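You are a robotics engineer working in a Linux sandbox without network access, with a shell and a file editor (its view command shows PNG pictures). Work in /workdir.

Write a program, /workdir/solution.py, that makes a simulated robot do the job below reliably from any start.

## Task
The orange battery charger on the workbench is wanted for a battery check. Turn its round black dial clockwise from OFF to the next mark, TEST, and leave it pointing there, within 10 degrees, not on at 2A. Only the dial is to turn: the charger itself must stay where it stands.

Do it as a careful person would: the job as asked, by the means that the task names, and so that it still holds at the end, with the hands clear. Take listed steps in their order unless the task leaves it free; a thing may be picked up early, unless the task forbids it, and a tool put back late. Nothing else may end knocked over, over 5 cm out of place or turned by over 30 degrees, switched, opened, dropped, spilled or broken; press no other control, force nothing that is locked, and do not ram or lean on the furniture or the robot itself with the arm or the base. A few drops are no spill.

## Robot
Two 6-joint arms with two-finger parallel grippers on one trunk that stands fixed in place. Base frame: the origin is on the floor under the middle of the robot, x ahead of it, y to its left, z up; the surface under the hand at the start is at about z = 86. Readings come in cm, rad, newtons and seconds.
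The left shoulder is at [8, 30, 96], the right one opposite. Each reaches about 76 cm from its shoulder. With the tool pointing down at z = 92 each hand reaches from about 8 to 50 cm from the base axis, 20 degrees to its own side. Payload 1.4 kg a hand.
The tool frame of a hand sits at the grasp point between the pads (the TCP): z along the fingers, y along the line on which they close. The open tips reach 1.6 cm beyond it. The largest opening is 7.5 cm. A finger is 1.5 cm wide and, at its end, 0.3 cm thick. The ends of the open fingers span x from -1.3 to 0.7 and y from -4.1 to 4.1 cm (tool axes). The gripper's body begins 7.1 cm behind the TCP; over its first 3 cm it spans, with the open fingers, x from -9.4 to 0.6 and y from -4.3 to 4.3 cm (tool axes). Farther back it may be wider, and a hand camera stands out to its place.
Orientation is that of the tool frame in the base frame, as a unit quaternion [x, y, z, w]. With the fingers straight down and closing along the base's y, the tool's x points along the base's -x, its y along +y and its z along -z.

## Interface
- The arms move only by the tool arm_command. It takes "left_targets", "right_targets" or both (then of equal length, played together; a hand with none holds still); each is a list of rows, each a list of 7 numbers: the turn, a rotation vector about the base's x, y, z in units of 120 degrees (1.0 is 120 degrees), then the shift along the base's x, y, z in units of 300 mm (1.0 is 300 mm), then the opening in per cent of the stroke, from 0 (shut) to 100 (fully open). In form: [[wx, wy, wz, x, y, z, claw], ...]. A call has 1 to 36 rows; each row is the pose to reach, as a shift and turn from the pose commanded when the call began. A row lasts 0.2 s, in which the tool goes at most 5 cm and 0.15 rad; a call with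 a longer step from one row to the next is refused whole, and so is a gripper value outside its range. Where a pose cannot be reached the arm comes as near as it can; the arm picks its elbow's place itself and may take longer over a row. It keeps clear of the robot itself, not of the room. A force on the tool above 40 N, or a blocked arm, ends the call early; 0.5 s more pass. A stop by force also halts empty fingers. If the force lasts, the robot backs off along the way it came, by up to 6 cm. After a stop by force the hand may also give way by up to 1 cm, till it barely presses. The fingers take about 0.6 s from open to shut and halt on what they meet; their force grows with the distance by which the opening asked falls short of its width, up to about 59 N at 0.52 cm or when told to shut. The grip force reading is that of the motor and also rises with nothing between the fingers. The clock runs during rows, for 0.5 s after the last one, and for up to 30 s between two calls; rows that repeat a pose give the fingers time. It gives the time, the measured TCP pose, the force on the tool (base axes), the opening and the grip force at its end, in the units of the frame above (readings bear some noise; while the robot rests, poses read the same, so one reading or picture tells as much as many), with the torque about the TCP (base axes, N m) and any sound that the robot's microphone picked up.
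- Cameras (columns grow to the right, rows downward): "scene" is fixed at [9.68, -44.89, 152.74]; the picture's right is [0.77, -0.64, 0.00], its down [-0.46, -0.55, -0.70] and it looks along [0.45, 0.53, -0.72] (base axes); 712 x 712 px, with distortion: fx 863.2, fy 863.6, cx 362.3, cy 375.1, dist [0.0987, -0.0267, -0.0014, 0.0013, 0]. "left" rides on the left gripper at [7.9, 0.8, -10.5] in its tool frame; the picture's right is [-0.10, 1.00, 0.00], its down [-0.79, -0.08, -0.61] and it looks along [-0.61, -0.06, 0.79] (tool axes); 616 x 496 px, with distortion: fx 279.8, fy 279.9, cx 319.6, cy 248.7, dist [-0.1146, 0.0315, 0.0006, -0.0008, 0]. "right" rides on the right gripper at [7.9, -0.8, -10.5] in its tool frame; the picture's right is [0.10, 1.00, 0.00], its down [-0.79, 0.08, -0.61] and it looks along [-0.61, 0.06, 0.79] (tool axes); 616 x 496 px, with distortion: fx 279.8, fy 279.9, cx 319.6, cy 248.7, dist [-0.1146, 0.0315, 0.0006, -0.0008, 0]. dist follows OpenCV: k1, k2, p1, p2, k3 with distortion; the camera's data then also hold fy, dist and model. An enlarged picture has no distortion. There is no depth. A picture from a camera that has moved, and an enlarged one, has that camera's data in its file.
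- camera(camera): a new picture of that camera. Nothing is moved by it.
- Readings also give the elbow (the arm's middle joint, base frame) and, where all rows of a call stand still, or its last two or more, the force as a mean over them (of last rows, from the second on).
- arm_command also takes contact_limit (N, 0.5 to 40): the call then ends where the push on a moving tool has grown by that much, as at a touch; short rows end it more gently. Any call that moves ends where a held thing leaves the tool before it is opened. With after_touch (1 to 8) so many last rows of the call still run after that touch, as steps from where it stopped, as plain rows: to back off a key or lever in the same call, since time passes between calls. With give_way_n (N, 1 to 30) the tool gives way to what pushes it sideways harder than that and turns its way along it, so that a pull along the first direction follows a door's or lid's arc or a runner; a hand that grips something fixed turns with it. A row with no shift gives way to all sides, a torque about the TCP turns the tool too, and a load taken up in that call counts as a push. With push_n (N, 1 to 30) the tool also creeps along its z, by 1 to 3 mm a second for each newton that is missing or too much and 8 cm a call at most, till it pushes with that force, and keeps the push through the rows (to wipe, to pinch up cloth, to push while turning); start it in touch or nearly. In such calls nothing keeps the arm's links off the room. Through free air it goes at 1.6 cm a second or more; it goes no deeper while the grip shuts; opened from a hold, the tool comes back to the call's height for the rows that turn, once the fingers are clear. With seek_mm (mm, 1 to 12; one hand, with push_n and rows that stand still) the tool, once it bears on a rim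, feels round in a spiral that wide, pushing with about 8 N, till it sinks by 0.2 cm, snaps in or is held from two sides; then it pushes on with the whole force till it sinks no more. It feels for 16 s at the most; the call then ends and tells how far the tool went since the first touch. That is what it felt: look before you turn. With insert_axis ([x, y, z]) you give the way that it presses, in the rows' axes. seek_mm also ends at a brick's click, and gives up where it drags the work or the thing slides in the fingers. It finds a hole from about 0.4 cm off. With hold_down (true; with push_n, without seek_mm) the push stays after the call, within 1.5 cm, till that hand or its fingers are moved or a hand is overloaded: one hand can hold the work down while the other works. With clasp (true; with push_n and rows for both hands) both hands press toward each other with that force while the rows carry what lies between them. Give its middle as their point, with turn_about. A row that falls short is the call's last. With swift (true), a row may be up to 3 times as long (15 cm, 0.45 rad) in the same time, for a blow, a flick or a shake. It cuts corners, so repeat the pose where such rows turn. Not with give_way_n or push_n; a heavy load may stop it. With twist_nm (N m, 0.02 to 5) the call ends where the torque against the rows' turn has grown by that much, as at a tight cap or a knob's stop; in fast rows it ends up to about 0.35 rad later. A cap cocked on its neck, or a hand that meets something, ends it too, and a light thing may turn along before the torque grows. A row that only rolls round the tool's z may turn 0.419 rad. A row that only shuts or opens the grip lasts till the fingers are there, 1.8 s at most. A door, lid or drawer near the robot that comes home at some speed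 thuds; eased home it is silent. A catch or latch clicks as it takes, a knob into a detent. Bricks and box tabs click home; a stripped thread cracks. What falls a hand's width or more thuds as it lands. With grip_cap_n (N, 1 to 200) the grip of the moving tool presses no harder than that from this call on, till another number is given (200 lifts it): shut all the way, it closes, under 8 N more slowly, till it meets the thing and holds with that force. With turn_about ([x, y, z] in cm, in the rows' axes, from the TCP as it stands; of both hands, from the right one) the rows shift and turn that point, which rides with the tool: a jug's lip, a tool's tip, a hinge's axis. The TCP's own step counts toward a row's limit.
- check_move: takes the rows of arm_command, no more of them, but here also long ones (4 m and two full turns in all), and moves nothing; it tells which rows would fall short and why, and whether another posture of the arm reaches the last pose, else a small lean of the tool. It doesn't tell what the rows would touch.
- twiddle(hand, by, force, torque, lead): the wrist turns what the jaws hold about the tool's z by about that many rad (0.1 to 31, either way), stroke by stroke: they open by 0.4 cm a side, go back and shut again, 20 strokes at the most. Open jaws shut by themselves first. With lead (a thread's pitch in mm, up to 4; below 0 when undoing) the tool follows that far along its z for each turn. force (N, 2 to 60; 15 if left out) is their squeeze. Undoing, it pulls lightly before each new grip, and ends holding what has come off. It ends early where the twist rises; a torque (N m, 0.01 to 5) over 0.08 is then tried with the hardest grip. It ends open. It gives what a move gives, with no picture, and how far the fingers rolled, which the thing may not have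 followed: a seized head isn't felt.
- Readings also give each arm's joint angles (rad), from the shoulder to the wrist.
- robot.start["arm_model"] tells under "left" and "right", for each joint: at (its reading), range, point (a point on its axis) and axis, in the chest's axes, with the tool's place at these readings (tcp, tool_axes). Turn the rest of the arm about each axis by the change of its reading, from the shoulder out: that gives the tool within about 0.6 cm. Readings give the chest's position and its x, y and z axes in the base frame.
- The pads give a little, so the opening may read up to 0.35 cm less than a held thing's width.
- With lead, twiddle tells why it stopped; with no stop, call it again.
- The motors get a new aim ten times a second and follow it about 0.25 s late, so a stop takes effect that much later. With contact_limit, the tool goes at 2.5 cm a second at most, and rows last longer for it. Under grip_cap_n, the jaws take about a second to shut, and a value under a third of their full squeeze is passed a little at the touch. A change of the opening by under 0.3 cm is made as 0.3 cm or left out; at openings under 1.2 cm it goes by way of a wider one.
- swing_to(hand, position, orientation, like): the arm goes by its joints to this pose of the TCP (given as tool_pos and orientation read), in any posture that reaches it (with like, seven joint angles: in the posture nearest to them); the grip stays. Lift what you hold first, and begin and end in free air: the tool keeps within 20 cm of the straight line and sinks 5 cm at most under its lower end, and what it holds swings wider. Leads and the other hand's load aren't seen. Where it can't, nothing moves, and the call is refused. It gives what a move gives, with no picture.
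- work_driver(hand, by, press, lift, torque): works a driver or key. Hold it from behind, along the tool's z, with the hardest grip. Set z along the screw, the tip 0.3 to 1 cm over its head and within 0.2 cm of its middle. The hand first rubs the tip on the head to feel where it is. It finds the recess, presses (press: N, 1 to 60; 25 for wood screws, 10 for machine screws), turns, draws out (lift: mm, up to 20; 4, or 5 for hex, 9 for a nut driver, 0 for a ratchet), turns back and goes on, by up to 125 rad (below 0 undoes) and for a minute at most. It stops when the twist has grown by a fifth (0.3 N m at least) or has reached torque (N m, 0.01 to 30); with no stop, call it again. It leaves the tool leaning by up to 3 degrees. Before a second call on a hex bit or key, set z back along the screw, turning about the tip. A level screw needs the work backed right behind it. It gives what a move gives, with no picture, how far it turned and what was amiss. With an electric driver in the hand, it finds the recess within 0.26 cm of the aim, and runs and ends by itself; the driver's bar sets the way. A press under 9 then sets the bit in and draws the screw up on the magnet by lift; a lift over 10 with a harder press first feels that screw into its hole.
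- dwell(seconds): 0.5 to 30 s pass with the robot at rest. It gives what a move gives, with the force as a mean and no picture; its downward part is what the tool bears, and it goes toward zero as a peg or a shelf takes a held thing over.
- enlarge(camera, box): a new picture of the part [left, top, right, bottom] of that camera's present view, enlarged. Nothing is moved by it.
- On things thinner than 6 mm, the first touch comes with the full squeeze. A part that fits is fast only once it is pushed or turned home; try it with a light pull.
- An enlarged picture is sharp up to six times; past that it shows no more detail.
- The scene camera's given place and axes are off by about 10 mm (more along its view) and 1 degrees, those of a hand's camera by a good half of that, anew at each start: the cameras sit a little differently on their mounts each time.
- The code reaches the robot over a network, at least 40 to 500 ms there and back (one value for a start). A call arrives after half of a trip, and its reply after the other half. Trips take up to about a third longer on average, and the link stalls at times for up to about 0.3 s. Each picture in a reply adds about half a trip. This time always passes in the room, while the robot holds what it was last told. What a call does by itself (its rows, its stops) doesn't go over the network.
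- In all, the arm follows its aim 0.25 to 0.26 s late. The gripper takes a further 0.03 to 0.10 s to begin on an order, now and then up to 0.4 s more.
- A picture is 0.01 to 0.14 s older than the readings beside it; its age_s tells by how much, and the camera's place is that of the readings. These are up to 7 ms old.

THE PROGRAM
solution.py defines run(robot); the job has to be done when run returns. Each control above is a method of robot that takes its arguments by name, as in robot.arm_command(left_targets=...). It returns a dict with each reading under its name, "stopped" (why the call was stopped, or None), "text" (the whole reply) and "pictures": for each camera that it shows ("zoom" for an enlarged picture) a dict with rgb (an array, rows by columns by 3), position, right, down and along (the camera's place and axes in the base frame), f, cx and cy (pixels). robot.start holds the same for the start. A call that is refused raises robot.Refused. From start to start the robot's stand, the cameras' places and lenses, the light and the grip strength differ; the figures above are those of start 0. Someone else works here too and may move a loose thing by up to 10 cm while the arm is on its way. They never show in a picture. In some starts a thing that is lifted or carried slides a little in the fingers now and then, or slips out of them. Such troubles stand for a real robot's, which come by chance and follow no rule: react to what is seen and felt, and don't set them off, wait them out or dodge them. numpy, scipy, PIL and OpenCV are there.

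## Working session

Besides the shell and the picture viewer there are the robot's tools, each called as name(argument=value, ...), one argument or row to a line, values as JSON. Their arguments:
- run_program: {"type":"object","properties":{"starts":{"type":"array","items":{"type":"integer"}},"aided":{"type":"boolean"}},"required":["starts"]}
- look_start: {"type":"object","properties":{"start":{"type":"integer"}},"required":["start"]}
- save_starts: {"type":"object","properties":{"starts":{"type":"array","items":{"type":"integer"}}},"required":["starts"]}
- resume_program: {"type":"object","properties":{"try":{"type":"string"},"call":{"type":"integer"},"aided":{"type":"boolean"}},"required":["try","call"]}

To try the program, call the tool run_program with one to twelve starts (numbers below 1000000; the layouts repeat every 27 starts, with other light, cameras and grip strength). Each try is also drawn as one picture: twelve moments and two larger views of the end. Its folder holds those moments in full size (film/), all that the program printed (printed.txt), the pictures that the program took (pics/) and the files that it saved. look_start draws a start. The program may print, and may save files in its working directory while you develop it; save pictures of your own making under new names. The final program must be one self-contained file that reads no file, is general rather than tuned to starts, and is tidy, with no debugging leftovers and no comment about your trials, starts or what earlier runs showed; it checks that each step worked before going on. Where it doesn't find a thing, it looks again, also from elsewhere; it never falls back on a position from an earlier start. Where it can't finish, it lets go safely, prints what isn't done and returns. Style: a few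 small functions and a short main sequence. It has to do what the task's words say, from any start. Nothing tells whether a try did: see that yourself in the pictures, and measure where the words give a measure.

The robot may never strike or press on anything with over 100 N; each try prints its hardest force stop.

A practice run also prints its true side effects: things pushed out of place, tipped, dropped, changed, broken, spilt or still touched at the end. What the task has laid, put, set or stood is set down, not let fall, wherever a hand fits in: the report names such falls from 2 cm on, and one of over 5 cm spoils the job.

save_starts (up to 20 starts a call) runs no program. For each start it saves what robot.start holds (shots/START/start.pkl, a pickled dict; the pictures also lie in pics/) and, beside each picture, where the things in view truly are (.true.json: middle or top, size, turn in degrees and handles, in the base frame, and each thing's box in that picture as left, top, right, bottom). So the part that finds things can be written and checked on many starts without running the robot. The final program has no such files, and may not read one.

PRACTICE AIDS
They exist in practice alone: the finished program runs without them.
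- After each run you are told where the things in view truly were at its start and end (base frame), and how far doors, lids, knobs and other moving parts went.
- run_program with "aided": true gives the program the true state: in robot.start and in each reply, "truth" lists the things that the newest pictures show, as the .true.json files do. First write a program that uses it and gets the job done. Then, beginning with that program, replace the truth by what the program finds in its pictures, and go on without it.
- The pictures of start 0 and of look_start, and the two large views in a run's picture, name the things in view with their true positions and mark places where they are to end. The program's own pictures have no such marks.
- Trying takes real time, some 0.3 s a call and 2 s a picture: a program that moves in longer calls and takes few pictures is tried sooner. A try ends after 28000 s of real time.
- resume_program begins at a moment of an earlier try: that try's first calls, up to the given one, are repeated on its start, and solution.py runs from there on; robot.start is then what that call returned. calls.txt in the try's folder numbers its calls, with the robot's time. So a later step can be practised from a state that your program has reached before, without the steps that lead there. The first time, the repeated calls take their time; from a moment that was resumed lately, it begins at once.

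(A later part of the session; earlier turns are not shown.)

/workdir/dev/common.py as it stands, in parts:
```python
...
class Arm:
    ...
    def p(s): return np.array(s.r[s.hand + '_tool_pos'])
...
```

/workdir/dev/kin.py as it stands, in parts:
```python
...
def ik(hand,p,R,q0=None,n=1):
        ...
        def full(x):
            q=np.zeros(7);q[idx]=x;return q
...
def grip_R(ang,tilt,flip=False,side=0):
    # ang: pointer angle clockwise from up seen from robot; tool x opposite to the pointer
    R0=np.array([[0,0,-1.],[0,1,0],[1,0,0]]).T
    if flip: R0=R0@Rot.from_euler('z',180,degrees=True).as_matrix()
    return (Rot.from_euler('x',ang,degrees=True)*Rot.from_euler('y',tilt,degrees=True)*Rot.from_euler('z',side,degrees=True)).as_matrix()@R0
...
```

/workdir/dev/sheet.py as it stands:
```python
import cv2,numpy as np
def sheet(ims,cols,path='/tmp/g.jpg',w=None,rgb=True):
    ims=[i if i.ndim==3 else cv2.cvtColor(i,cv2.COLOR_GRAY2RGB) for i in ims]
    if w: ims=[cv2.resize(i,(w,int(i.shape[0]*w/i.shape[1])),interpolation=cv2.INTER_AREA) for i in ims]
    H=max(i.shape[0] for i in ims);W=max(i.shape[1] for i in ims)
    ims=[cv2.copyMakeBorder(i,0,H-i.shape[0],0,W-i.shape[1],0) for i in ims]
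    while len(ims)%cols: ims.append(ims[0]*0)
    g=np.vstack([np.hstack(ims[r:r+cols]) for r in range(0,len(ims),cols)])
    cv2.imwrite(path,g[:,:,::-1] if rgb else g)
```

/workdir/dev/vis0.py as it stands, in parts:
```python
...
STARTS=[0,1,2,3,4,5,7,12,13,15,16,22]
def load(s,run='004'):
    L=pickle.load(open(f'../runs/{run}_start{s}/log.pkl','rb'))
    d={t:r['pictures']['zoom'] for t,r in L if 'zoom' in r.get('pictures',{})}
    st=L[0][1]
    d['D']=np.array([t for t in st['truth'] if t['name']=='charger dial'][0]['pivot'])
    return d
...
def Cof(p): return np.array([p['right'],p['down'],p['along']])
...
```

View /tmp/g.jpg

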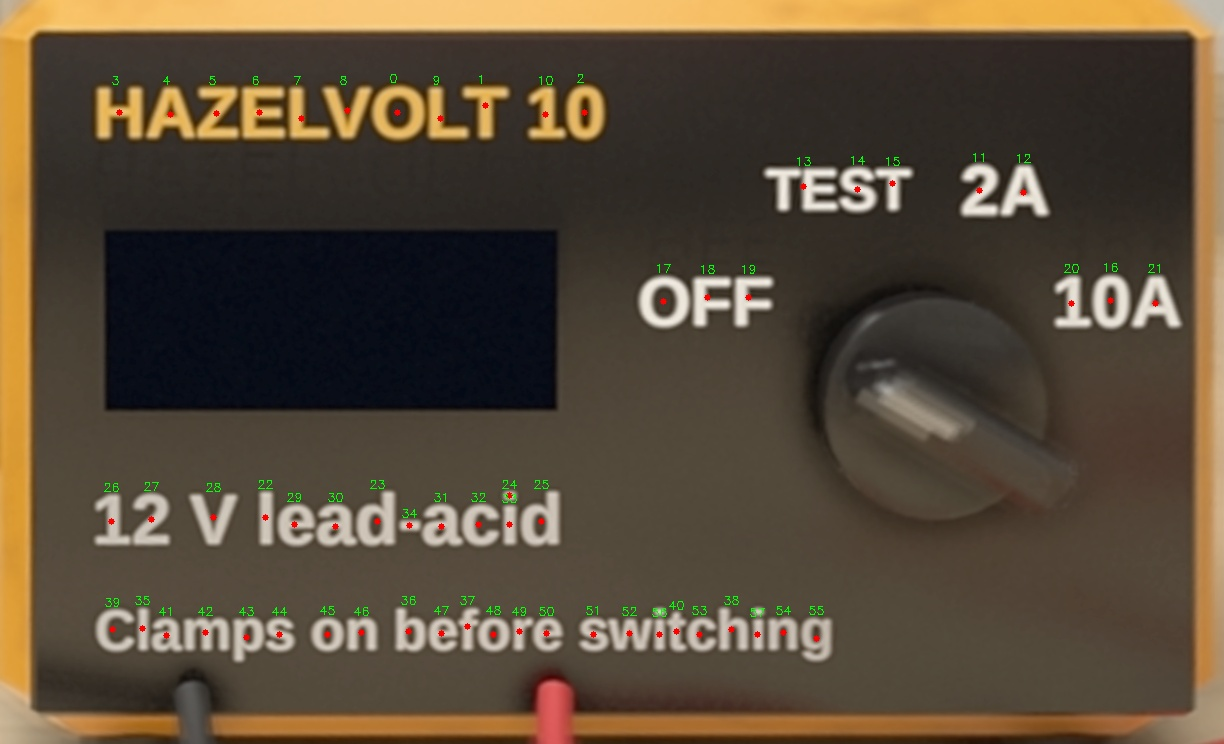

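```bash
cd /workdir/dev && cat > vis1.py <<'EOF'
from vis0 import *
def blobs(pic, px):
    gray=(cv2.GaussianBlur(cv2.cvtColor(pic['rgb'],cv2.COLOR_RGB2GRAY).astype(np.float32),(0,0),.6)/255)**2
    box=lambda cm:np.ones((int(cm*px/2)*2+1,)*2,np.uint8)
    ground=cv2.morphologyEx(gray,cv2.MORPH_OPEN,box(.5))
    ink=gray-ground;peak=cv2.dilate(ink,box(.7))
    mask=(ink>.5*peak)&(peak>ground+.03)
    lab,n=ndimage.label(mask,np.ones((3,3)));ids=np.arange(1,n+1)
    area=ndimage.sum(mask,lab,ids)/px**2
    c=np.array(ndimage.center_of_mass(mask,lab,ids)).reshape(-1,2)[:,::-1]
    return c[(area>.02)&(area<.6)]
def project(pic,P):
    c=(P-pic['position'])@Cof(pic).T
    return c[...,:2]/c[...,2:]*pic['f']+[pic['cx'],pic['cy']]
def onplane(pic,uv,o,R):
    rays=np.c_[(uv-[pic['cx'],pic['cy']])/pic['f'],np.ones(len(uv))]@Cof(pic)@R
    eye=(pic['position']-o)@R
    return (eye-rays*(eye[2]/rays[:,2:]))[:,:2]
R0=np.array([[0,-1,0],[0,0,-1],[1,0,0.]]).T
def fit(pic,o,R,M,anchors):
    px=pic['f']/((o-pic['position'])@pic['along'])
    uv=blobs(pic,px)
    z=onplane(pic,uv,o,R)@[1,1j];m=M@[1,1j]
    best=(0,None)
    for i,j in anchors:
        s=(z[:,None]-z)/(m[i]-m[j])
        for a,b in np.argwhere((abs(s)>.7)&(abs(s)<1.4)&(abs(np.angle(s))<.25)):
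            D=abs(z[b]+s[a,b]*(m-m[j])-z[:,None])
            sc=np.exp(-(D.min(0)/.15)**2).sum()
            if sc>best[0]: best=(sc,D)
    D=best[1];hit=(D.min(0)<.2)&(abs(m)<6);near=D.argmin(0)
    M3=np.c_[M,np.zeros(len(M))]
    pose=lambda x:(o+x[:3],Rot.from_rotvec(x[3:]).as_matrix()@R)
    def shown(x):
        oo,RR=pose(x);return project(pic,oo+M3@RR.T)
    x=np.zeros(6)
    for gate in (.25,.2,.15,.1,.08):
        x=least_squares(lambda x:np.r_[((shown(x)-uv[near])[hit]/px/.02).ravel(),x[3:]/.15],x,loss='soft_l1').x
        D=np.linalg.norm(shown(x)-uv[:,None],axis=2)/px
        hit=D.min(0)<gate;near=D.argmin(0)
    return *pose(x),hit,uv[near],np.sqrt((D.min(0)[hit]**2).mean())
EOF
cat > m3.py <<'EOF'
from vis1 import *
from sheet import *
P=pickle.load(open('letters0.pkl','rb'))
order=[17,18,19,13,13,14,15,11,12,20,16,21, 3,4,5,6,7,8,0,9,1,10,2, 26,27,28,22,29,30,23,31,32,33,25, 39,35,41,42,43,44,45,46,36,47,37,48,49,50,51,52,40,53,38,54,55]
M=P[order].copy();M[3]+=[-.3,-.05];M[4]+=[.28,.04]
anchors=[(0,11),(1,9),(2,10),(5,11),(0,8)]
data={s:load(s) for s in STARTS}
for it in range(3):
    obs=[];poses=[]
    for s in STARTS:
        d=data[s]
        for t in ('face','close'):
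            o,R,hit,uv,rms=fit(d[t],d['D'],R0,M,anchors)
            q=np.full(M.shape,np.nan);q[hit]=onplane(d[t],uv[hit],o,R);obs.append(q)
            if it==2:
                print(s,t,hit.sum(),hit[:12].sum(),round(rms,3),'o-D',o-d['D'],'rot',np.degrees(Rot.from_matrix(R@R0.T).as_rotvec()).round(1),'ratio',(np.linalg.norm(o-d[t]['position'])/np.linalg.norm(d['D']-d[t]['position'])).round(3))
    obs=np.array(obs);M=np.where(np.isnan(obs).all(0),M,np.nanmedian(obs,0))
print((~np.isnan(obs[:,:,0])).sum(0));print(np.nanstd(obs,0).max(1))
pickle.dump(M,open('letters1.pkl','wb'))
EOF
time python3 m3.py
```

```text
0 face 55 12 0.007 o-D [-1.241 -1.112  1.497] rot [-0.4 -1.3 -2. ] ratio 0.976
0 close 21 12 0.009 o-D [-1.412 -0.249  1.516] rot [ 0.  -2.9 -1.4] ratio 0.94
1 face 51 10 0.008 o-D [-0.501 -1.101  1.455] rot [-0.5 -0.9 -2.4] ratio 0.981
1 close 24 12 0.004 o-D [-0.914 -0.001  1.57 ] rot [ 0.6 -2.4 -2. ] ratio 0.968
2 face 55 12 0.009 o-D [ 1.065  0.325 -1.5  ] rot [-0.2  2.1 -0.8] ratio 1.036
2 close 27 12 0.005 o-D [ 1.698  0.049 -0.966] rot [ 0.1  1.5 -1.5] ratio 1.081
3 face 10 7 0.037 o-D [-0.196  0.447  3.086] rot [ -0.2  20.5 -35.1] ratio 0.978
3 close 27 12 0.016 o-D [-0.705 -0.378  2.189] rot [-2.1 -2.9  1.3] ratio 0.979
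4 face 55 12 0.009 o-D [ 0.988  0.205 -1.724] rot [ 1.7  2.5 -1.2] ratio 1.04
4 close 33 12 0.01 o-D [ 1.883  0.332 -0.912] rot [ 1.4  2.1 -1. ] ratio 1.091
5 face 55 12 0.008 o-D [ 0.423 -0.214 -0.218] rot [-0.4  0.4  1.7] ratio 1.014
5 close 30 12 0.006 o-D [ 0.37  -0.504  0.632] rot [-1.4  1.3  1.7] ratio 1.018
7 face 53 12 0.01 o-D [0.51  0.352 0.41 ] rot [ 2.7 -0.3 -1.2] ratio 1.009
7 close 19 12 0.004 o-D [0.517 0.319 0.412] rot [ 2.4 -1.   0.5] ratio 1.031
12 face 55 12 0.009 o-D [ 1.552  0.838 -1.44 ] rot [0.  2.2 0.9] ratio 1.044
12 close 36 12 0.007 o-D [ 2.061  0.649 -0.917] rot [-0.5  3.2  0.3] ratio 1.104
13 face 55 12 0.008 o-D [ 1.05  -0.123  1.764] rot [-1.1 -1.  -0.5] ratio 1.015
13 close 24 12 0.012 o-D [0.384 0.156 1.421] rot [-1.1 -1.8 -0.8] ratio 1.03
15 face 10 7 0.039 o-D [-0.426  0.134  3.192] rot [  0.5  18.6 -27. ] ratio 0.968
15 close 26 12 0.02 o-D [-1.445  0.333  1.984] rot [-1.  -2.6  1.2] ratio 0.949
16 face 55 12 0.009 o-D [-0.57  -0.243 -0.565] rot [-0.4  1.4 -0.6] ratio 0.992
16 close 24 12 0.007 o-D [-0.076 -0.227  0.062] rot [-0.5  0.8 -0.7] ratio 0.995
22 face 55 12 0.008 o-D [-0.005 -0.854  0.747] rot [-3.3  0.5 -1. ] ratio 1.002
22 close 19 12 0.005 o-D [0.069 0.311 0.418] rot [-2.7  0.  -1.4] ratio 1.009
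[23 23 24 23 23 24 24 23 23 22 22 22 10  9 12 13 13 15 18 18 21 21 22 10 10 10 10 10 11 12 13 15 15 15 10 10 10 10 10 10 11 11 10 12 13 13 13 13 15 17 20 21 22 22 22]
[0.011 0.008 0.017 0.014 0.009 0.01  0.01  0.005 0.01  0.005 0.005 0.005 0.007 0.004 0.021 0.005 0.009 0.008 0.015 0.008 0.007 0.008 0.005 0.01  0.005 0.007 0.009 0.006 0.021 0.009 0.005 0.01  0.008
 0.004 0.006 0.016 0.005 0.005 0.007 0.004 0.005 0.008 0.005 0.007 0.009 0.004 0.007 0.005 0.024 0.005 0.009 0.005 0.013 0.004 0.006]
real	0m5.160s
user	0m4.579s
sys	0m0.623s
```

```bash
cd /workdir/dev && cat > m4.py <<'EOF'
from vis1 import *
from sheet import *
ims=[]
for s in (3,15):
    d=load(s);p=d['face'];im=p['rgb'].copy()
    uv=blobs(p,p['f']/((d['D']-p['position'])@p['along']))
    for u in uv: cv2.circle(im,tuple(int(v) for v in u),2,(255,0,0),-1)
    ims.append(im)
sheet(ims,2)
def tips(rgb):
    g=cv2.GaussianBlur(rgb[...,0].astype(np.float32),(0,0),1)
    dark=g<.5*np.median(g[:150])
    out=[]
    for sl in (slice(0,250),slice(440,616)):
        lab,n=ndimage.label(cv2.morphologyEx(dark[:,sl].astype(np.uint8),cv2.MORPH_OPEN,np.ones((3,3))))
        k=np.bincount(lab.ravel())[1:].argmax()+1
        y,x=np.nonzero(lab==k);top=y<y.min()+6
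        out.append([x[top].mean()+sl.start,y.min()])
    return np.array(out)
A=[]
for s in STARTS:
    d=load(s);p=d['tips'];t=tips(p['rgb'])
    n=(t-[p['cx'],p['cy']])/p['f'];A.append(n)
    print(s,n.ravel(),'depth',(7.8/np.linalg.norm(n[0]-n[1])).round(2))
print(np.mean(A,0))
EOF
python3 m4.py
```

```text
0 [-0.303 -0.095  0.307 -0.151] depth 12.72
1 [-0.291 -0.068  0.291 -0.12 ] depth 13.35
2 [-0.232 -0.125  0.301 -0.179] depth 14.57
3 [-0.257 -0.134  0.31  -0.179] depth 13.71
4 [-0.277 -0.084  0.255 -0.131] depth 14.61
5 [-0.356 -0.097  0.214 -0.146] depth 13.63
7 [-0.274 -0.071  0.278 -0.117] depth 14.08
12 [-0.258 -0.09   0.266 -0.131] depth 14.81
13 [-0.229 -0.094  0.303 -0.143] depth 14.61
15 [-0.255 -0.064  0.331 -0.115] depth 13.25
16 [-0.322 -0.092  0.277 -0.141] depth 12.97
22 [-0.273 -0.074  0.3   -0.128] depth 13.54
[[-0.277 -0.091]
 [ 0.286 -0.14 ]]
```

View /tmp/g.jpg

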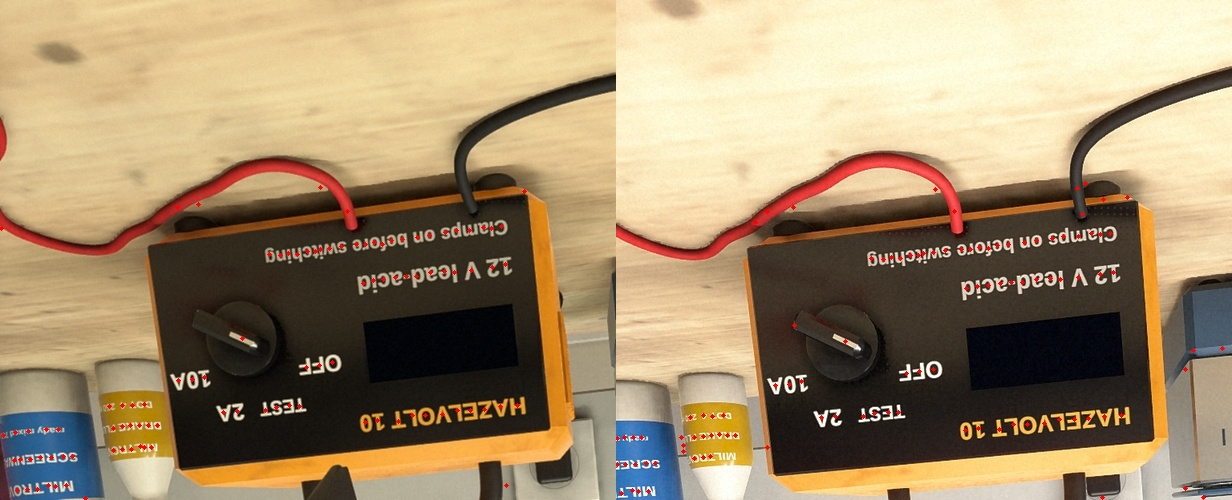

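```bash
cd /workdir/dev && python3 - <<'EOF'
s=open('vis1.py').read()
s=s.replace("hit=(D.min(0)<.2)&(abs(m)<6);near=D.argmin(0)","hit=(D.min(0)<.2);near=D.argmin(0)")
s=s.replace("""    for gate in (.25,.2,.15,.1,.08):
        x=least_squares(lambda x:np.r_[((shown(x)-uv[near])[hit]/px/.02).ravel(),x[3:]/.15],x,loss='soft_l1').x""","""    for gate in (.2,.2,.15,.1,.06,.06):
        x=least_squares(lambda x:np.r_[((shown(x)-uv[near])[hit]/px/gate*3).ravel(),x[3:]/.15],x,loss='soft_l1').x""")
open('vis1.py','w').write(s)
EOF
python3 m3.py | grep -E '^(3|15|0) '
cat > m5.py <<'EOF'
from vis1 import *
from sheet import *
M=pickle.load(open('letters1.pkl','rb'));anchors=[(0,11),(1,9),(2,10),(5,11),(0,8)]
def rect(pic,o,R,depth,S=80,h=2.6):
    g=np.arange(-h,h,1/S);X,Y=np.meshgrid(g,g)
    uv=project(pic,o+np.dstack([X,Y,0*X-depth])@R.T).astype(np.float32)
    return cv2.remap(pic['rgb'],uv[...,0],uv[...,1],cv2.INTER_CUBIC)
eyes=[];pts=[];discs={'face':[],'close':[]}
for s in STARTS:
    d=load(s)
    for t in ('face','close'):
        o,R,hit,uv,rms=fit(d[t],d['D'],R0,M,anchors)
        im=rect(d[t],o,R,2.4);g=cv2.GaussianBlur(im[...,1],(0,0),2).astype(float)
        Y,X=np.mgrid[:g.shape[0],:g.shape[1]]/80-2.6
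        roi=np.hypot(X+.95,Y+.5)<.85
        lab,n=ndimage.label((g>.65*g[roi].max())&roi);m=lab==np.bincount(lab.ravel())[1:].argmax()+1
        P=np.c_[X[m],Y[m]];c=P.mean(0);w,v=np.linalg.eigh(np.cov(P.T))
        eyes.append((d[t]['position']-o)@R);pts.append([*c,-2.4])
        print(s,t,c,'len,wid',np.sqrt(12*w)[::-1],'dir',np.degrees(np.arctan2(*(v[:,1]*np.sign(-v[1,1])*[1,-1]))).round(1)) if s<4 else 0
        discs[t].append(rect(d[t],o,R,.8))
eyes=np.array(eyes);u=np.array(pts)-eyes;u/=np.linalg.norm(u,axis=1)[:,None]
r=least_squares(lambda X:np.cross(X-eyes,u).ravel(),[-1,-.5,-2.4],loss='soft_l1',f_scale=.03);print(r.x,np.abs(r.fun).max())
print('eyes',eyes[0::2].mean(0),eyes[1::2].mean(0))
ims=[(255*(np.mean(v,0)/255)**.45).astype(np.uint8) for v in discs.values()]
for im in ims:
    cv2.circle(im,(208,208),int(1.8*80),(255,0,0),1);cv2.circle(im,(208,208),2,(255,0,0),-1)
sheet(ims,2)
EOF
python3 m5.py
```

```text
0 face 55 12 0.006 o-D [-1.247 -1.11   1.499] rot [-0.4 -1.3 -2. ] ratio 0.976
0 close 21 12 0.009 o-D [-1.411 -0.25   1.516] rot [ 0.  -2.8 -1.4] ratio 0.94
3 face 55 12 0.008 o-D [0.735 0.182 2.906] rot [-1.3 -3.   1.4] ratio 1.001
3 close 26 12 0.007 o-D [-0.709 -0.38   2.188] rot [-2.1 -2.9  1.3] ratio 0.979
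15 face 55 12 0.01 o-D [-0.122  0.091  3.129] rot [-0.5 -3.3  0.8] ratio 0.976
15 close 24 12 0.006 o-D [-1.45   0.33   1.981] rot [-1.  -2.7  1.3] ratio 0.949
0 face [-0.873 -0.137] len,wid [1.116 0.211] dir -58.9
0 close [-0.86  -0.148] len,wid [1.107 0.179] dir -60.7
1 face [-0.848 -0.103] len,wid [1.029 0.23 ] dir -60.5
1 close [-0.867 -0.149] len,wid [1.108 0.186] dir -60.3
2 face [-0.889 -0.131] len,wid [1.112 0.207] dir -57.9
2 close [-0.856 -0.14 ] len,wid [1.108 0.173] dir -60.5
3 face [-0.893 -0.149] len,wid [1.155 0.171] dir -59.0
3 close [-0.878 -0.168] len,wid [1.086 0.153] dir -60.1
[-0.871 -0.138 -2.391] 0.04075368471531604
eyes [-10.346  -9.652 -34.279] [  3.524   2.705 -19.695]
```

View /tmp/g.jpg

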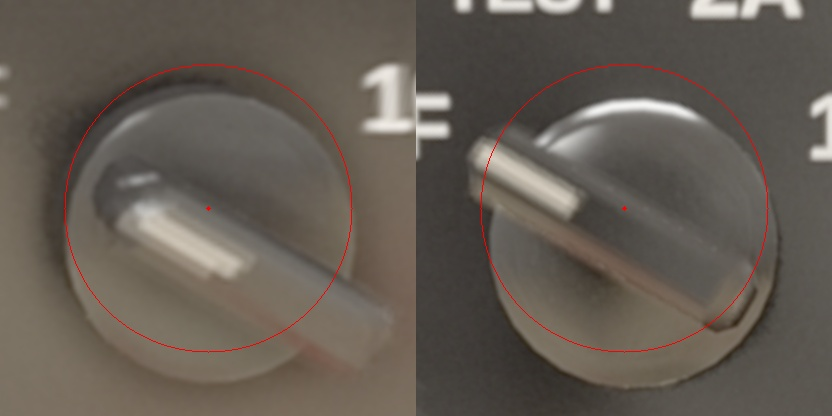

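```bash
cd /workdir/dev && cat > reach.py <<'EOF'
from kin import *
def margin(hand,piv,tilt,ang,off):
    R=grip_R(ang,tilt);a=np.radians(ang)
    tip=np.array(piv)+[-1.15,-off*np.sin(a),off*np.cos(a)]
    p=tip-R@[0.6,0,1.6]
    q,e=ik(hand,p+[20,0,0]*np.array([0,0,0]),R)
    lo,hi=-4,16
    for _ in range(9):
        m=(lo+hi)/2
        if ik(hand,p+[m,0,0],R,q0=[.5,1.1,0,1,0,1.9,0])[1]<.02: lo=m
        else: hi=m
    return lo,(p+R@[7.9,0.8 if hand=='left' else -0.8,-10.5])[2]
for piv in [(73.2,-5.1,92.9),(68.2,0,92.9)]:
  for hand in ['left','right']:
    for tilt in [12,15,18,21]:
      for off in (0,):
        print(piv,hand,tilt,off,*[f'{a}: margin {m:.1f} camz {z:.1f} |' for a in (-60,-20,-15) for m,z in [margin(hand,piv,tilt,a,off)]])
EOF
python3 reach.py; python3 -c "
import pickle,cv2,numpy as np
from sheet import *
ims=[]
for s,b in((17,(230,130,480,380)),(9,(400,130,700,430)),(26,(220,160,520,460))):
    im=pickle.load(open(f'../shots/{s}/start.pkl','rb'))['pictures']['scene'];ims.append(cv2.resize((255*(im['rgb'][b[1]:b[3],b[0]:b[2]]/255)**.6).astype(np.uint8),(450,450)))
    print(s,im['position'],im['f'])
sheet(ims,3)
"
```

```text
(73.2, -5.1, 92.9) left 12 0 -60: margin 5.1 camz 89.9 | -20: margin 1.9 camz 88.3 | -15: margin 1.4 camz 88.2 |
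(73.2, -5.1, 92.9) left 15 0 -60: margin 4.9 camz 90.2 | -20: margin 1.3 camz 88.9 | -15: margin 0.7 camz 88.9 |
(73.2, -5.1, 92.9) left 18 0 -60: margin 4.7 camz 90.6 | -20: margin 0.6 camz 89.6 | -15: margin -0.1 camz 89.6 |
(73.2, -5.1, 92.9) left 21 0 -60: margin 4.4 camz 91.0 | -20: margin -0.2 camz 90.3 | -15: margin -1.0 camz 90.3 |
(73.2, -5.1, 92.9) right 12 0 -60: margin 2.3 camz 91.3 | -20: margin 4.3 camz 88.8 | -15: margin 4.7 camz 88.6 |
(73.2, -5.1, 92.9) right 15 0 -60: margin 1.2 camz 91.6 | -20: margin 3.3 camz 89.5 | -15: margin 3.7 camz 89.3 |
(73.2, -5.1, 92.9) right 18 0 -60: margin 0.1 camz 92.0 | -20: margin 2.3 camz 90.2 | -15: margin 2.7 camz 90.0 |
(73.2, -5.1, 92.9) right 21 0 -60: margin -1.2 camz 92.4 | -20: margin 1.1 camz 90.8 | -15: margin 1.5 camz 90.7 |
(68.2, 0, 92.9) left 12 0 -60: margin 12.4 camz 89.9 | -20: margin 9.8 camz 88.3 | -15: margin 9.4 camz 88.2 |
(68.2, 0, 92.9) left 15 0 -60: margin 12.1 camz 90.2 | -20: margin 9.2 camz 88.9 | -15: margin 8.7 camz 88.9 |
(68.2, 0, 92.9) left 18 0 -60: margin 11.8 camz 90.6 | -20: margin 8.5 camz 89.6 | -15: margin 7.9 camz 89.6 |
(68.2, 0, 92.9) left 21 0 -60: margin 11.4 camz 91.0 | -20: margin 7.7 camz 90.3 | -15: margin 7.1 camz 90.3 |
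(68.2, 0, 92.9) right 12 0 -60: margin 3.7 camz 91.3 | -20: margin 6.3 camz 88.8 | -15: margin 6.7 camz 88.6 |
(68.2, 0, 92.9) right 15 0 -60: margin 2.5 camz 91.6 | -20: margin 5.3 camz 89.5 | -15: margin 5.7 camz 89.3 |
(68.2, 0, 92.9) right 18 0 -60: margin 1.2 camz 92.0 | -20: margin 4.0 camz 90.2 | -15: margin 4.6 camz 90.0 |
(68.2, 0, 92.9) right 21 0 -60: margin -0.4 camz 92.4 | -20: margin 2.8 camz 90.8 | -15: margin 3.3 camz 90.7 |
17 [ 60.04 -67.27 140.94] 980.2
9 [ 44.44  45.76 168.05] 980.2
26 [ 62.03  64.33 145.39] 980.2
```

View /tmp/g.jpg

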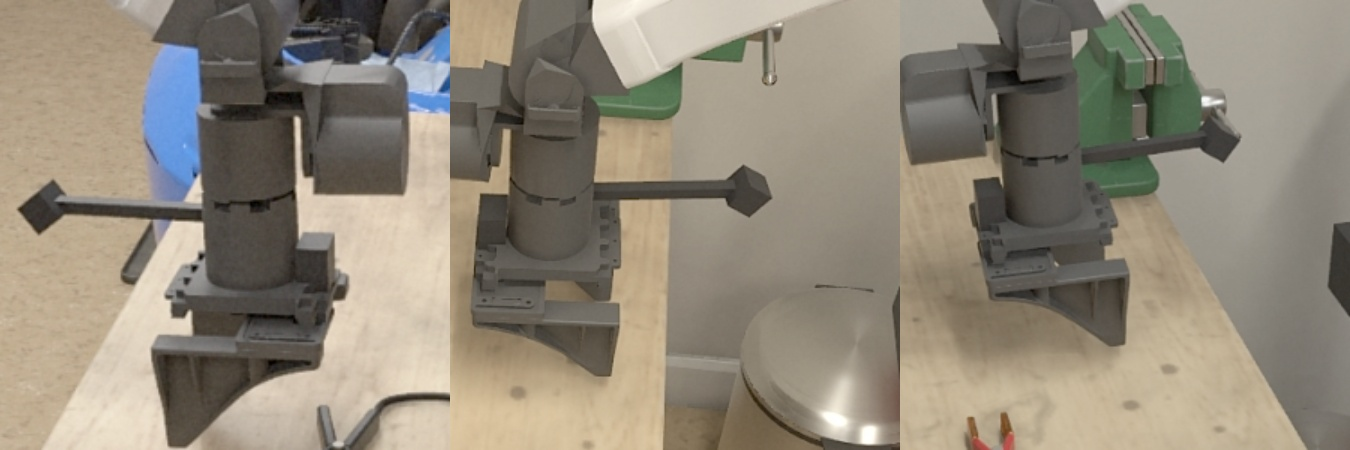

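```bash
cd /workdir/dev && python3 - <<'EOF'
import pickle,numpy as np
M=pickle.load(open('letters1.pkl','rb'))-[.082,.412]
groups=[('OFF',0,3),('TEST',3,7),('2A',7,9),('10A',9,12),('HAZELVOLT 10',12,23),('12 V lead-acid',23,34),('Clamps on before switching',34,55)]
for n,a,b in groups: print(n,', '.join(f'({x:.2f}, {y:.2f})' for x,y in M[a:b]))
print('TEST dir',np.degrees(np.arctan2(M[3:7,0].mean(),-M[3:7,1].mean())))
EOF
```

```text
OFF (-4.31, -1.59), (-3.60, -1.65), (-2.91, -1.65)
TEST (-2.33, -3.55), (-1.78, -3.46), (-1.09, -3.45), (-0.50, -3.55)
2A (0.95, -3.43), (1.68, -3.41)
10A (2.48, -1.55), (3.13, -1.59), (3.88, -1.56)
HAZELVOLT 10 (-13.40, -4.75), (-12.54, -4.71), (-11.76, -4.73), (-11.06, -4.74), (-10.36, -4.64), (-9.60, -4.77), (-8.74, -4.74), (-8.04, -4.65), (-7.29, -4.86), (-6.28, -4.70), (-5.63, -4.74)
12 V lead-acid (-13.53, 2.08), (-12.87, 2.05), (-11.84, 2.01), (-10.95, 2.01), (-10.47, 2.12), (-9.79, 2.16), (-9.08, 2.07), (-8.02, 2.16), (-7.41, 2.13), (-6.89, 2.13), (-6.34, 2.07)
Clamps on before switching (-13.52, 3.89), (-13.01, 3.86), (-12.61, 3.98), (-11.95, 3.93), (-11.28, 4.01), (-10.72, 3.96), (-9.93, 3.96), (-9.36, 3.93), (-8.57, 3.91), (-8.02, 3.95), (-7.58, 3.84), (-7.15, 3.96), (-6.71, 3.91), (-6.27, 3.95), (-5.48, 3.96), (-4.88, 3.95), (-4.11, 3.91), (-3.71, 3.96), (-3.18, 3.89), (-2.34, 3.93), (-1.76, 4.03)
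TEST dir -22.100717885864412
```

```bash
cd /workdir/dev && cat > main.py <<'EOF'
"""Turn the battery charger's dial from OFF to TEST.

The charger's face is located by the letters printed on it, seen by the hand's camera. That camera is
first calibrated on the fingertips, so every aim is measured relative to the fingers themselves.

Lengths are in cm. The face's frame has its origin on the dial's axis, x to the right, y down and z into
the charger. Dial angles are in degrees, clockwise from straight up.
"""
from collections import namedtuple

import cv2
import numpy as np
from scipy import ndimage
from scipy.optimize import least_squares
from scipy.spatial.transform import Rotation

Pose = namedtuple("Pose", "at turn")

# Middles of the letters on the face.
PRINT = {
    "OFF": [(-4.31, -1.59), (-3.60, -1.65), (-2.91, -1.65)],
    "TEST": [(-2.33, -3.55), (-1.78, -3.46), (-1.09, -3.45), (-0.50, -3.55)],
    "2A": [(0.95, -3.43), (1.68, -3.41)],
    "10A": [(2.48, -1.55), (3.13, -1.59), (3.88, -1.56)],
    "HAZELVOLT 10": [(-13.40, -4.75), (-12.54, -4.71), (-11.76, -4.73), (-11.06, -4.74), (-10.36, -4.64),
                     (-9.60, -4.77), (-8.74, -4.74), (-8.04, -4.65), (-7.29, -4.86), (-6.28, -4.70),
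                     (-5.63, -4.74)],
    "12 V lead-acid": [(-13.53, 2.08), (-12.87, 2.05), (-11.84, 2.01), (-10.95, 2.01), (-10.47, 2.12),
                       (-9.79, 2.16), (-9.08, 2.07), (-8.02, 2.16), (-7.41, 2.13), (-6.89, 2.13), (-6.34, 2.07)],
    "Clamps on before": [(-13.52, 3.89), (-13.01, 3.86), (-12.61, 3.98), (-11.95, 3.93), (-11.28, 4.01),
                         (-10.72, 3.96), (-9.93, 3.96), (-9.36, 3.93), (-8.57, 3.91), (-8.02, 3.95),
                         (-7.58, 3.84), (-7.15, 3.96), (-6.71, 3.91), (-6.27, 3.95)],
    "switching": [(-5.48, 3.96), (-4.88, 3.95), (-4.11, 3.91), (-3.71, 3.96), (-3.18, 3.89), (-2.34, 3.93),
                  (-1.76, 4.03)],
}
LETTERS = np.array([(x, y, 0.0) for word in PRINT.values() for x, y in word])
ANCHORS = [(0, 11), (1, 9), (2, 10), (5, 11), (0, 8), (0, 54), (10, 53), (11, 54), (9, 49), (7, 21)]
FACE_MIDDLE, FACE_AREA = np.array([-5.2, -0.4, 0.0]), 200.0
UPRIGHT = Rotation.from_matrix([[0, 0, 1], [-1, 0, 0], [0, -1, 0]])

TEST, TOLERANCE = -20.0, 4.0
BAR_FRONT, BAR_WIDTH = 2.4, 0.8      # the dial's grip bar, which carries the white pointer line
GRIP, HOVER = 1.15, 5.5              # distances of the fingertips from the face
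TILTS = {"left": (25, 21, 18), "right": (25, 21, 18, 16, 14)}

TIP = np.array([0.6, 0.0, 1.6])      # midway between the fingertips, in the tool frame
TIP_SPREAD = np.array([0.0, 3.95, 0.0])


class Trouble(Exception):
    """A step did not work."""


# ---------------------------------------------------------------- seeing

def axes(picture):
    return np.array([picture["right"], picture["down"], picture["along"]])


def project(picture, points):
    seen = (points - picture["position"]) @ axes(picture).T
    return seen[..., :2] / seen[..., 2:] * picture["f"] + [picture["cx"], picture["cy"]]


def rays(picture, pixels):
    """Directions through these pixels in the camera's axes, at unit depth."""
    return np.c_[(pixels - np.array([picture["cx"], picture["cy"]])) / picture["f"], np.ones(len(pixels))]


def place(face, points):
    return face.at + face.turn.apply(points)


def gray(picture):
    return cv2.GaussianBlur(cv2.cvtColor(picture["rgb"], cv2.COLOR_RGB2GRAY).astype(np.float32), (0, 0), 0.6) / 255


def fingertip_pixels(pictures):
    """Tips of the two big shapes that are dark in all pictures, whatever lies behind them."""
    light = np.max([gray(p) / np.percentile(gray(p), 65) for p in pictures], axis=0)
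    labels, count = ndimage.label(ndimage.binary_opening(light < 0.52, np.ones((3, 3))))
    if count < 2:
        raise Trouble("the fingertips are not in the picture")
    tips = []
    for label in np.argsort(np.bincount(labels.ravel())[1:])[-2:] + 1:
        rows, columns = np.nonzero(labels == label)
        tips.append((columns[rows < rows.min() + 6].mean(), rows.min()))
    return np.array(sorted(tips))


def rough_faces(picture):
    """Guesses at the face: dark patches framed by orange, the largest first."""
    hue, saturation, value = cv2.split(cv2.cvtColor(picture["rgb"], cv2.COLOR_RGB2HSV))
    for least in (175, 140):
        orange = ((hue > 6) & (hue < 28) & (saturation > least) & (value > 80)).astype(np.uint8)
        outlines, _ = cv2.findContours(cv2.dilate(orange, np.ones((5, 5))), cv2.RETR_EXTERNAL, cv2.CHAIN_APPROX_SIMPLE)
        for hull in sorted(map(cv2.convexHull, outlines), key=cv2.contourArea, reverse=True)[:5]:
            inside = cv2.fillConvexPoly(np.zeros_like(orange), hull, 1) > 0
            rows, columns = np.nonzero(inside & (value < 100) & (orange == 0))
            if len(rows) > max(1200, 0.3 * inside.sum()):
                depth = picture["f"] * np.sqrt(FACE_AREA / len(rows))
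                ray = rays(picture, np.array([[columns.mean(), rows.mean()]]))[0] @ axes(picture)
                yield Pose(picture["position"] + depth * ray - UPRIGHT.apply(FACE_MIDDLE), UPRIGHT)


def letter_pixels(picture, pixels_per_cm):
    """Middles of the letter-sized light marks on a dark ground."""
    light = gray(picture) ** 2
    small, large = (np.ones((int(cm * pixels_per_cm / 2) * 2 + 1,) * 2, np.uint8) for cm in (0.5, 0.7))
    ground = cv2.morphologyEx(light, cv2.MORPH_OPEN, small)
    peak = cv2.dilate(light - ground, large)
    ink = (light - ground > 0.5 * peak) & (peak > ground + 0.03)
    _, _, stats, middles = cv2.connectedComponentsWithStats(ink.astype(np.uint8))
    area = stats[:, cv2.CC_STAT_AREA] / pixels_per_cm ** 2
    return middles[(area > 0.02) & (area < 0.6)]


def match_letters(picture, pixels, guess):
    """Distances from each mark to each letter, for the shift, scale and turn of the print that fits best."""
    model = LETTERS[:, :2] @ [1, 1j]
    best, best_score = np.full((1, len(model)), np.inf), 0
    for yaw in (0, -20, 20):
        into_face = (Rotation.from_euler("z", yaw, degrees=True) * guess.turn).inv()
        eye, ways = into_face.apply(picture["position"] - guess.at), into_face.apply(rays(picture, pixels) @ axes(picture))
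        marks = (eye - ways * eye[2] / ways[:, 2:])[:, :2] @ [1, 1j]
        for i, j in ANCHORS:
            scales = (marks[:, None] - marks) / (model[i] - model[j])
            for a, b in np.argwhere((abs(scales) > 0.7) & (abs(scales) < 1.4) & (abs(np.angle(scales)) < 0.25)):
                gaps = abs((marks[:, None] - marks[b]) / scales[a, b] + model[j] - model)
                score = np.exp(-(gaps.min(axis=0) / 0.12) ** 2).sum()
                if score > best_score:
                    best, best_score = gaps, score
    return best


def fit_face(picture, guess):
    """The pose of the face that lays its letters on those in the picture, or None."""
    pixels_per_cm = picture["f"] / ((guess.at - picture["position"]) @ picture["along"])
    pixels = letter_pixels(picture, pixels_per_cm)
    if len(pixels) < 12:
        return None

    def moved(change):
        return Pose(guess.at + change[:3], Rotation.from_rotvec(change[3:]) * guess.turn)

    def misfit(change, letters, marks, gate):
        misses = (project(picture, place(moved(change), letters)) - marks) / pixels_per_cm
        return np.r_[misses.ravel() * 3 / gate, change[3:] / 0.15]

    gaps, change = match_letters(picture, pixels, guess), np.zeros(6)
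    for gate in (0.2, 0.2, 0.15, 0.1, 0.06, 0.06):
        found = gaps.min(axis=0) < gate
        if found.sum() < 12:
            return None
        pairs = LETTERS[found], pixels[gaps.argmin(axis=0)[found]]
        change = least_squares(misfit, change, args=(*pairs, gate), loss="soft_l1").x
        gaps = np.linalg.norm(project(picture, place(moved(change), LETTERS)) - pixels[:, None], axis=2) / pixels_per_cm
    return moved(change) if np.count_nonzero(gaps.min(axis=0) < 0.04) >= 12 else None


def pointer_angle(picture, face):
    """The direction in which a thin white line runs out from the dial's axis."""
    angles = np.arange(-75, 75.1, 0.25)
    outward = np.exp(1j * np.radians(angles - 90))[:, None, None]
    spots = outward * (np.linspace(0.7, 1.5, 17)[:, None] + 1j * np.array([-0.17, -0.05, 0, 0.05, 0.17]))
    points = np.c_[spots.real.ravel(), spots.imag.ravel(), np.full(spots.size, -BAR_FRONT)]
    light = ndimage.map_coordinates(gray(picture), project(picture, place(face, points)).T[::-1], order=1)
    contrast = np.median(light.reshape(spots.shape) @ [-1 / 2, 1 / 3, 1 / 3, 1 / 3, -1 / 2], axis=1)
    if contrast.max() < 0.08:
        raise Trouble("the dial's pointer is not to be seen")
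    return angles[contrast.argmax()]


# ---------------------------------------------------------------- moving

def pointing(face, angle, tilt, distance):
    """The hand's pose with its fingertips on the dial's axis and its jaws flat to the bar at this angle.

    The hand comes in tilted from the pointer's end, which keeps its camera clear of the bench.
    """
    turn = face.turn * Rotation.from_euler("ZY", [angle + 90, tilt], degrees=True)
    return Pose(place(face, [0, 0, -distance]), turn)


class Hand:
    """One arm with its gripper and camera. Its poses are those of the point between the fingertips."""

    def __init__(self, robot, side):
        self.robot, self.side, self.reply = robot, side, robot.start
        self.lens = robot.start["pictures"][side]
        self.opening, self.camera_error = 100, np.zeros(3)
        self.home = self.pose

    def read(self, name):
        return self.reply[f"{self.side}_{name}"]

    @property
    def pose(self):
        turn = Rotation.from_quat(self.read("orientation"))
        return Pose(self.read("tool_pos") + turn.apply(TIP), turn)

    def way_to(self, goal):
        now = self.pose
        return goal.at - now.at, (goal.turn * now.turn.inv()).as_rotvec()

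    def row(self, shift, turn):
        lever = self.pose.turn.apply(TIP)
        shift = shift + lever - Rotation.from_rotvec(turn).apply(lever)
        return [*map(float, turn / np.radians(120)), *map(float, shift / 30), self.opening]

    def move(self, goal, speed=1.0, **limits):
        shift, turn = self.way_to(goal)
        steps = min(34, int(max(np.linalg.norm(shift) / 3, np.linalg.norm(turn) / 0.1) / speed) + 1)
        rows = [self.row(shift * part, turn * part) for part in np.r_[np.arange(1, steps + 1) / steps, 1]]
        self.reply = self.robot.arm_command(**{f"{self.side}_targets": rows}, **limits)
        if self.reply["stopped"]:
            raise Trouble(f"the arm was stopped: {self.reply['stopped']}")

    def jaws(self, opening):
        self.opening = opening
        rows = [self.row(np.zeros(3), np.zeros(3))] * 5
        self.reply = self.robot.arm_command(**{f"{self.side}_targets": rows}, grip_cap_n=30)
        return self.read("finger_gap")

    def reaches(self, goals):
        rows = [self.row(*self.way_to(goal)) for goal in goals]
        return "fall short" not in self.robot.check_move(**{f"{self.side}_targets": rows})["text"]

    def picture(self, box):
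        picture = self.robot.enlarge(camera=self.side, box=[int(edge) for edge in box])["pictures"]["zoom"]
        return {**picture, "position": picture["position"] + self.camera_error @ axes(picture)}


# ---------------------------------------------------------------- the steps

def calibrate(hand):
    """Lift the hand and find from the fingertips in its pictures where its camera really sits."""
    pictures = []
    for shift in ([-5, 0, 8], [0, 0, 9]):
        hand.move(Pose(hand.home.at + shift, hand.home.turn))
        pictures.append(hand.picture([190, 130, 450, 330]))
    picture = pictures[-1]
    expected = (place(hand.pose, [-TIP_SPREAD, TIP_SPREAD]) - picture["position"]) @ axes(picture).T
    seen = rays(picture, fingertip_pixels(pictures))
    fit = least_squares(lambda error: np.cross(expected - error, seen).ravel(), np.zeros(3))
    if np.linalg.norm(fit.x) > 3 or np.abs(fit.fun).max() > 0.25:
        raise Trouble("the fingertips are not where they can be")
    hand.camera_error = fit.x


def look(hand, face, middle, half_width):
    """Enlarge this part of the face and fit the face anew."""
    picture = {**hand.lens, **hand.camera_pose()}


EOF
```

```text
(no output)
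```

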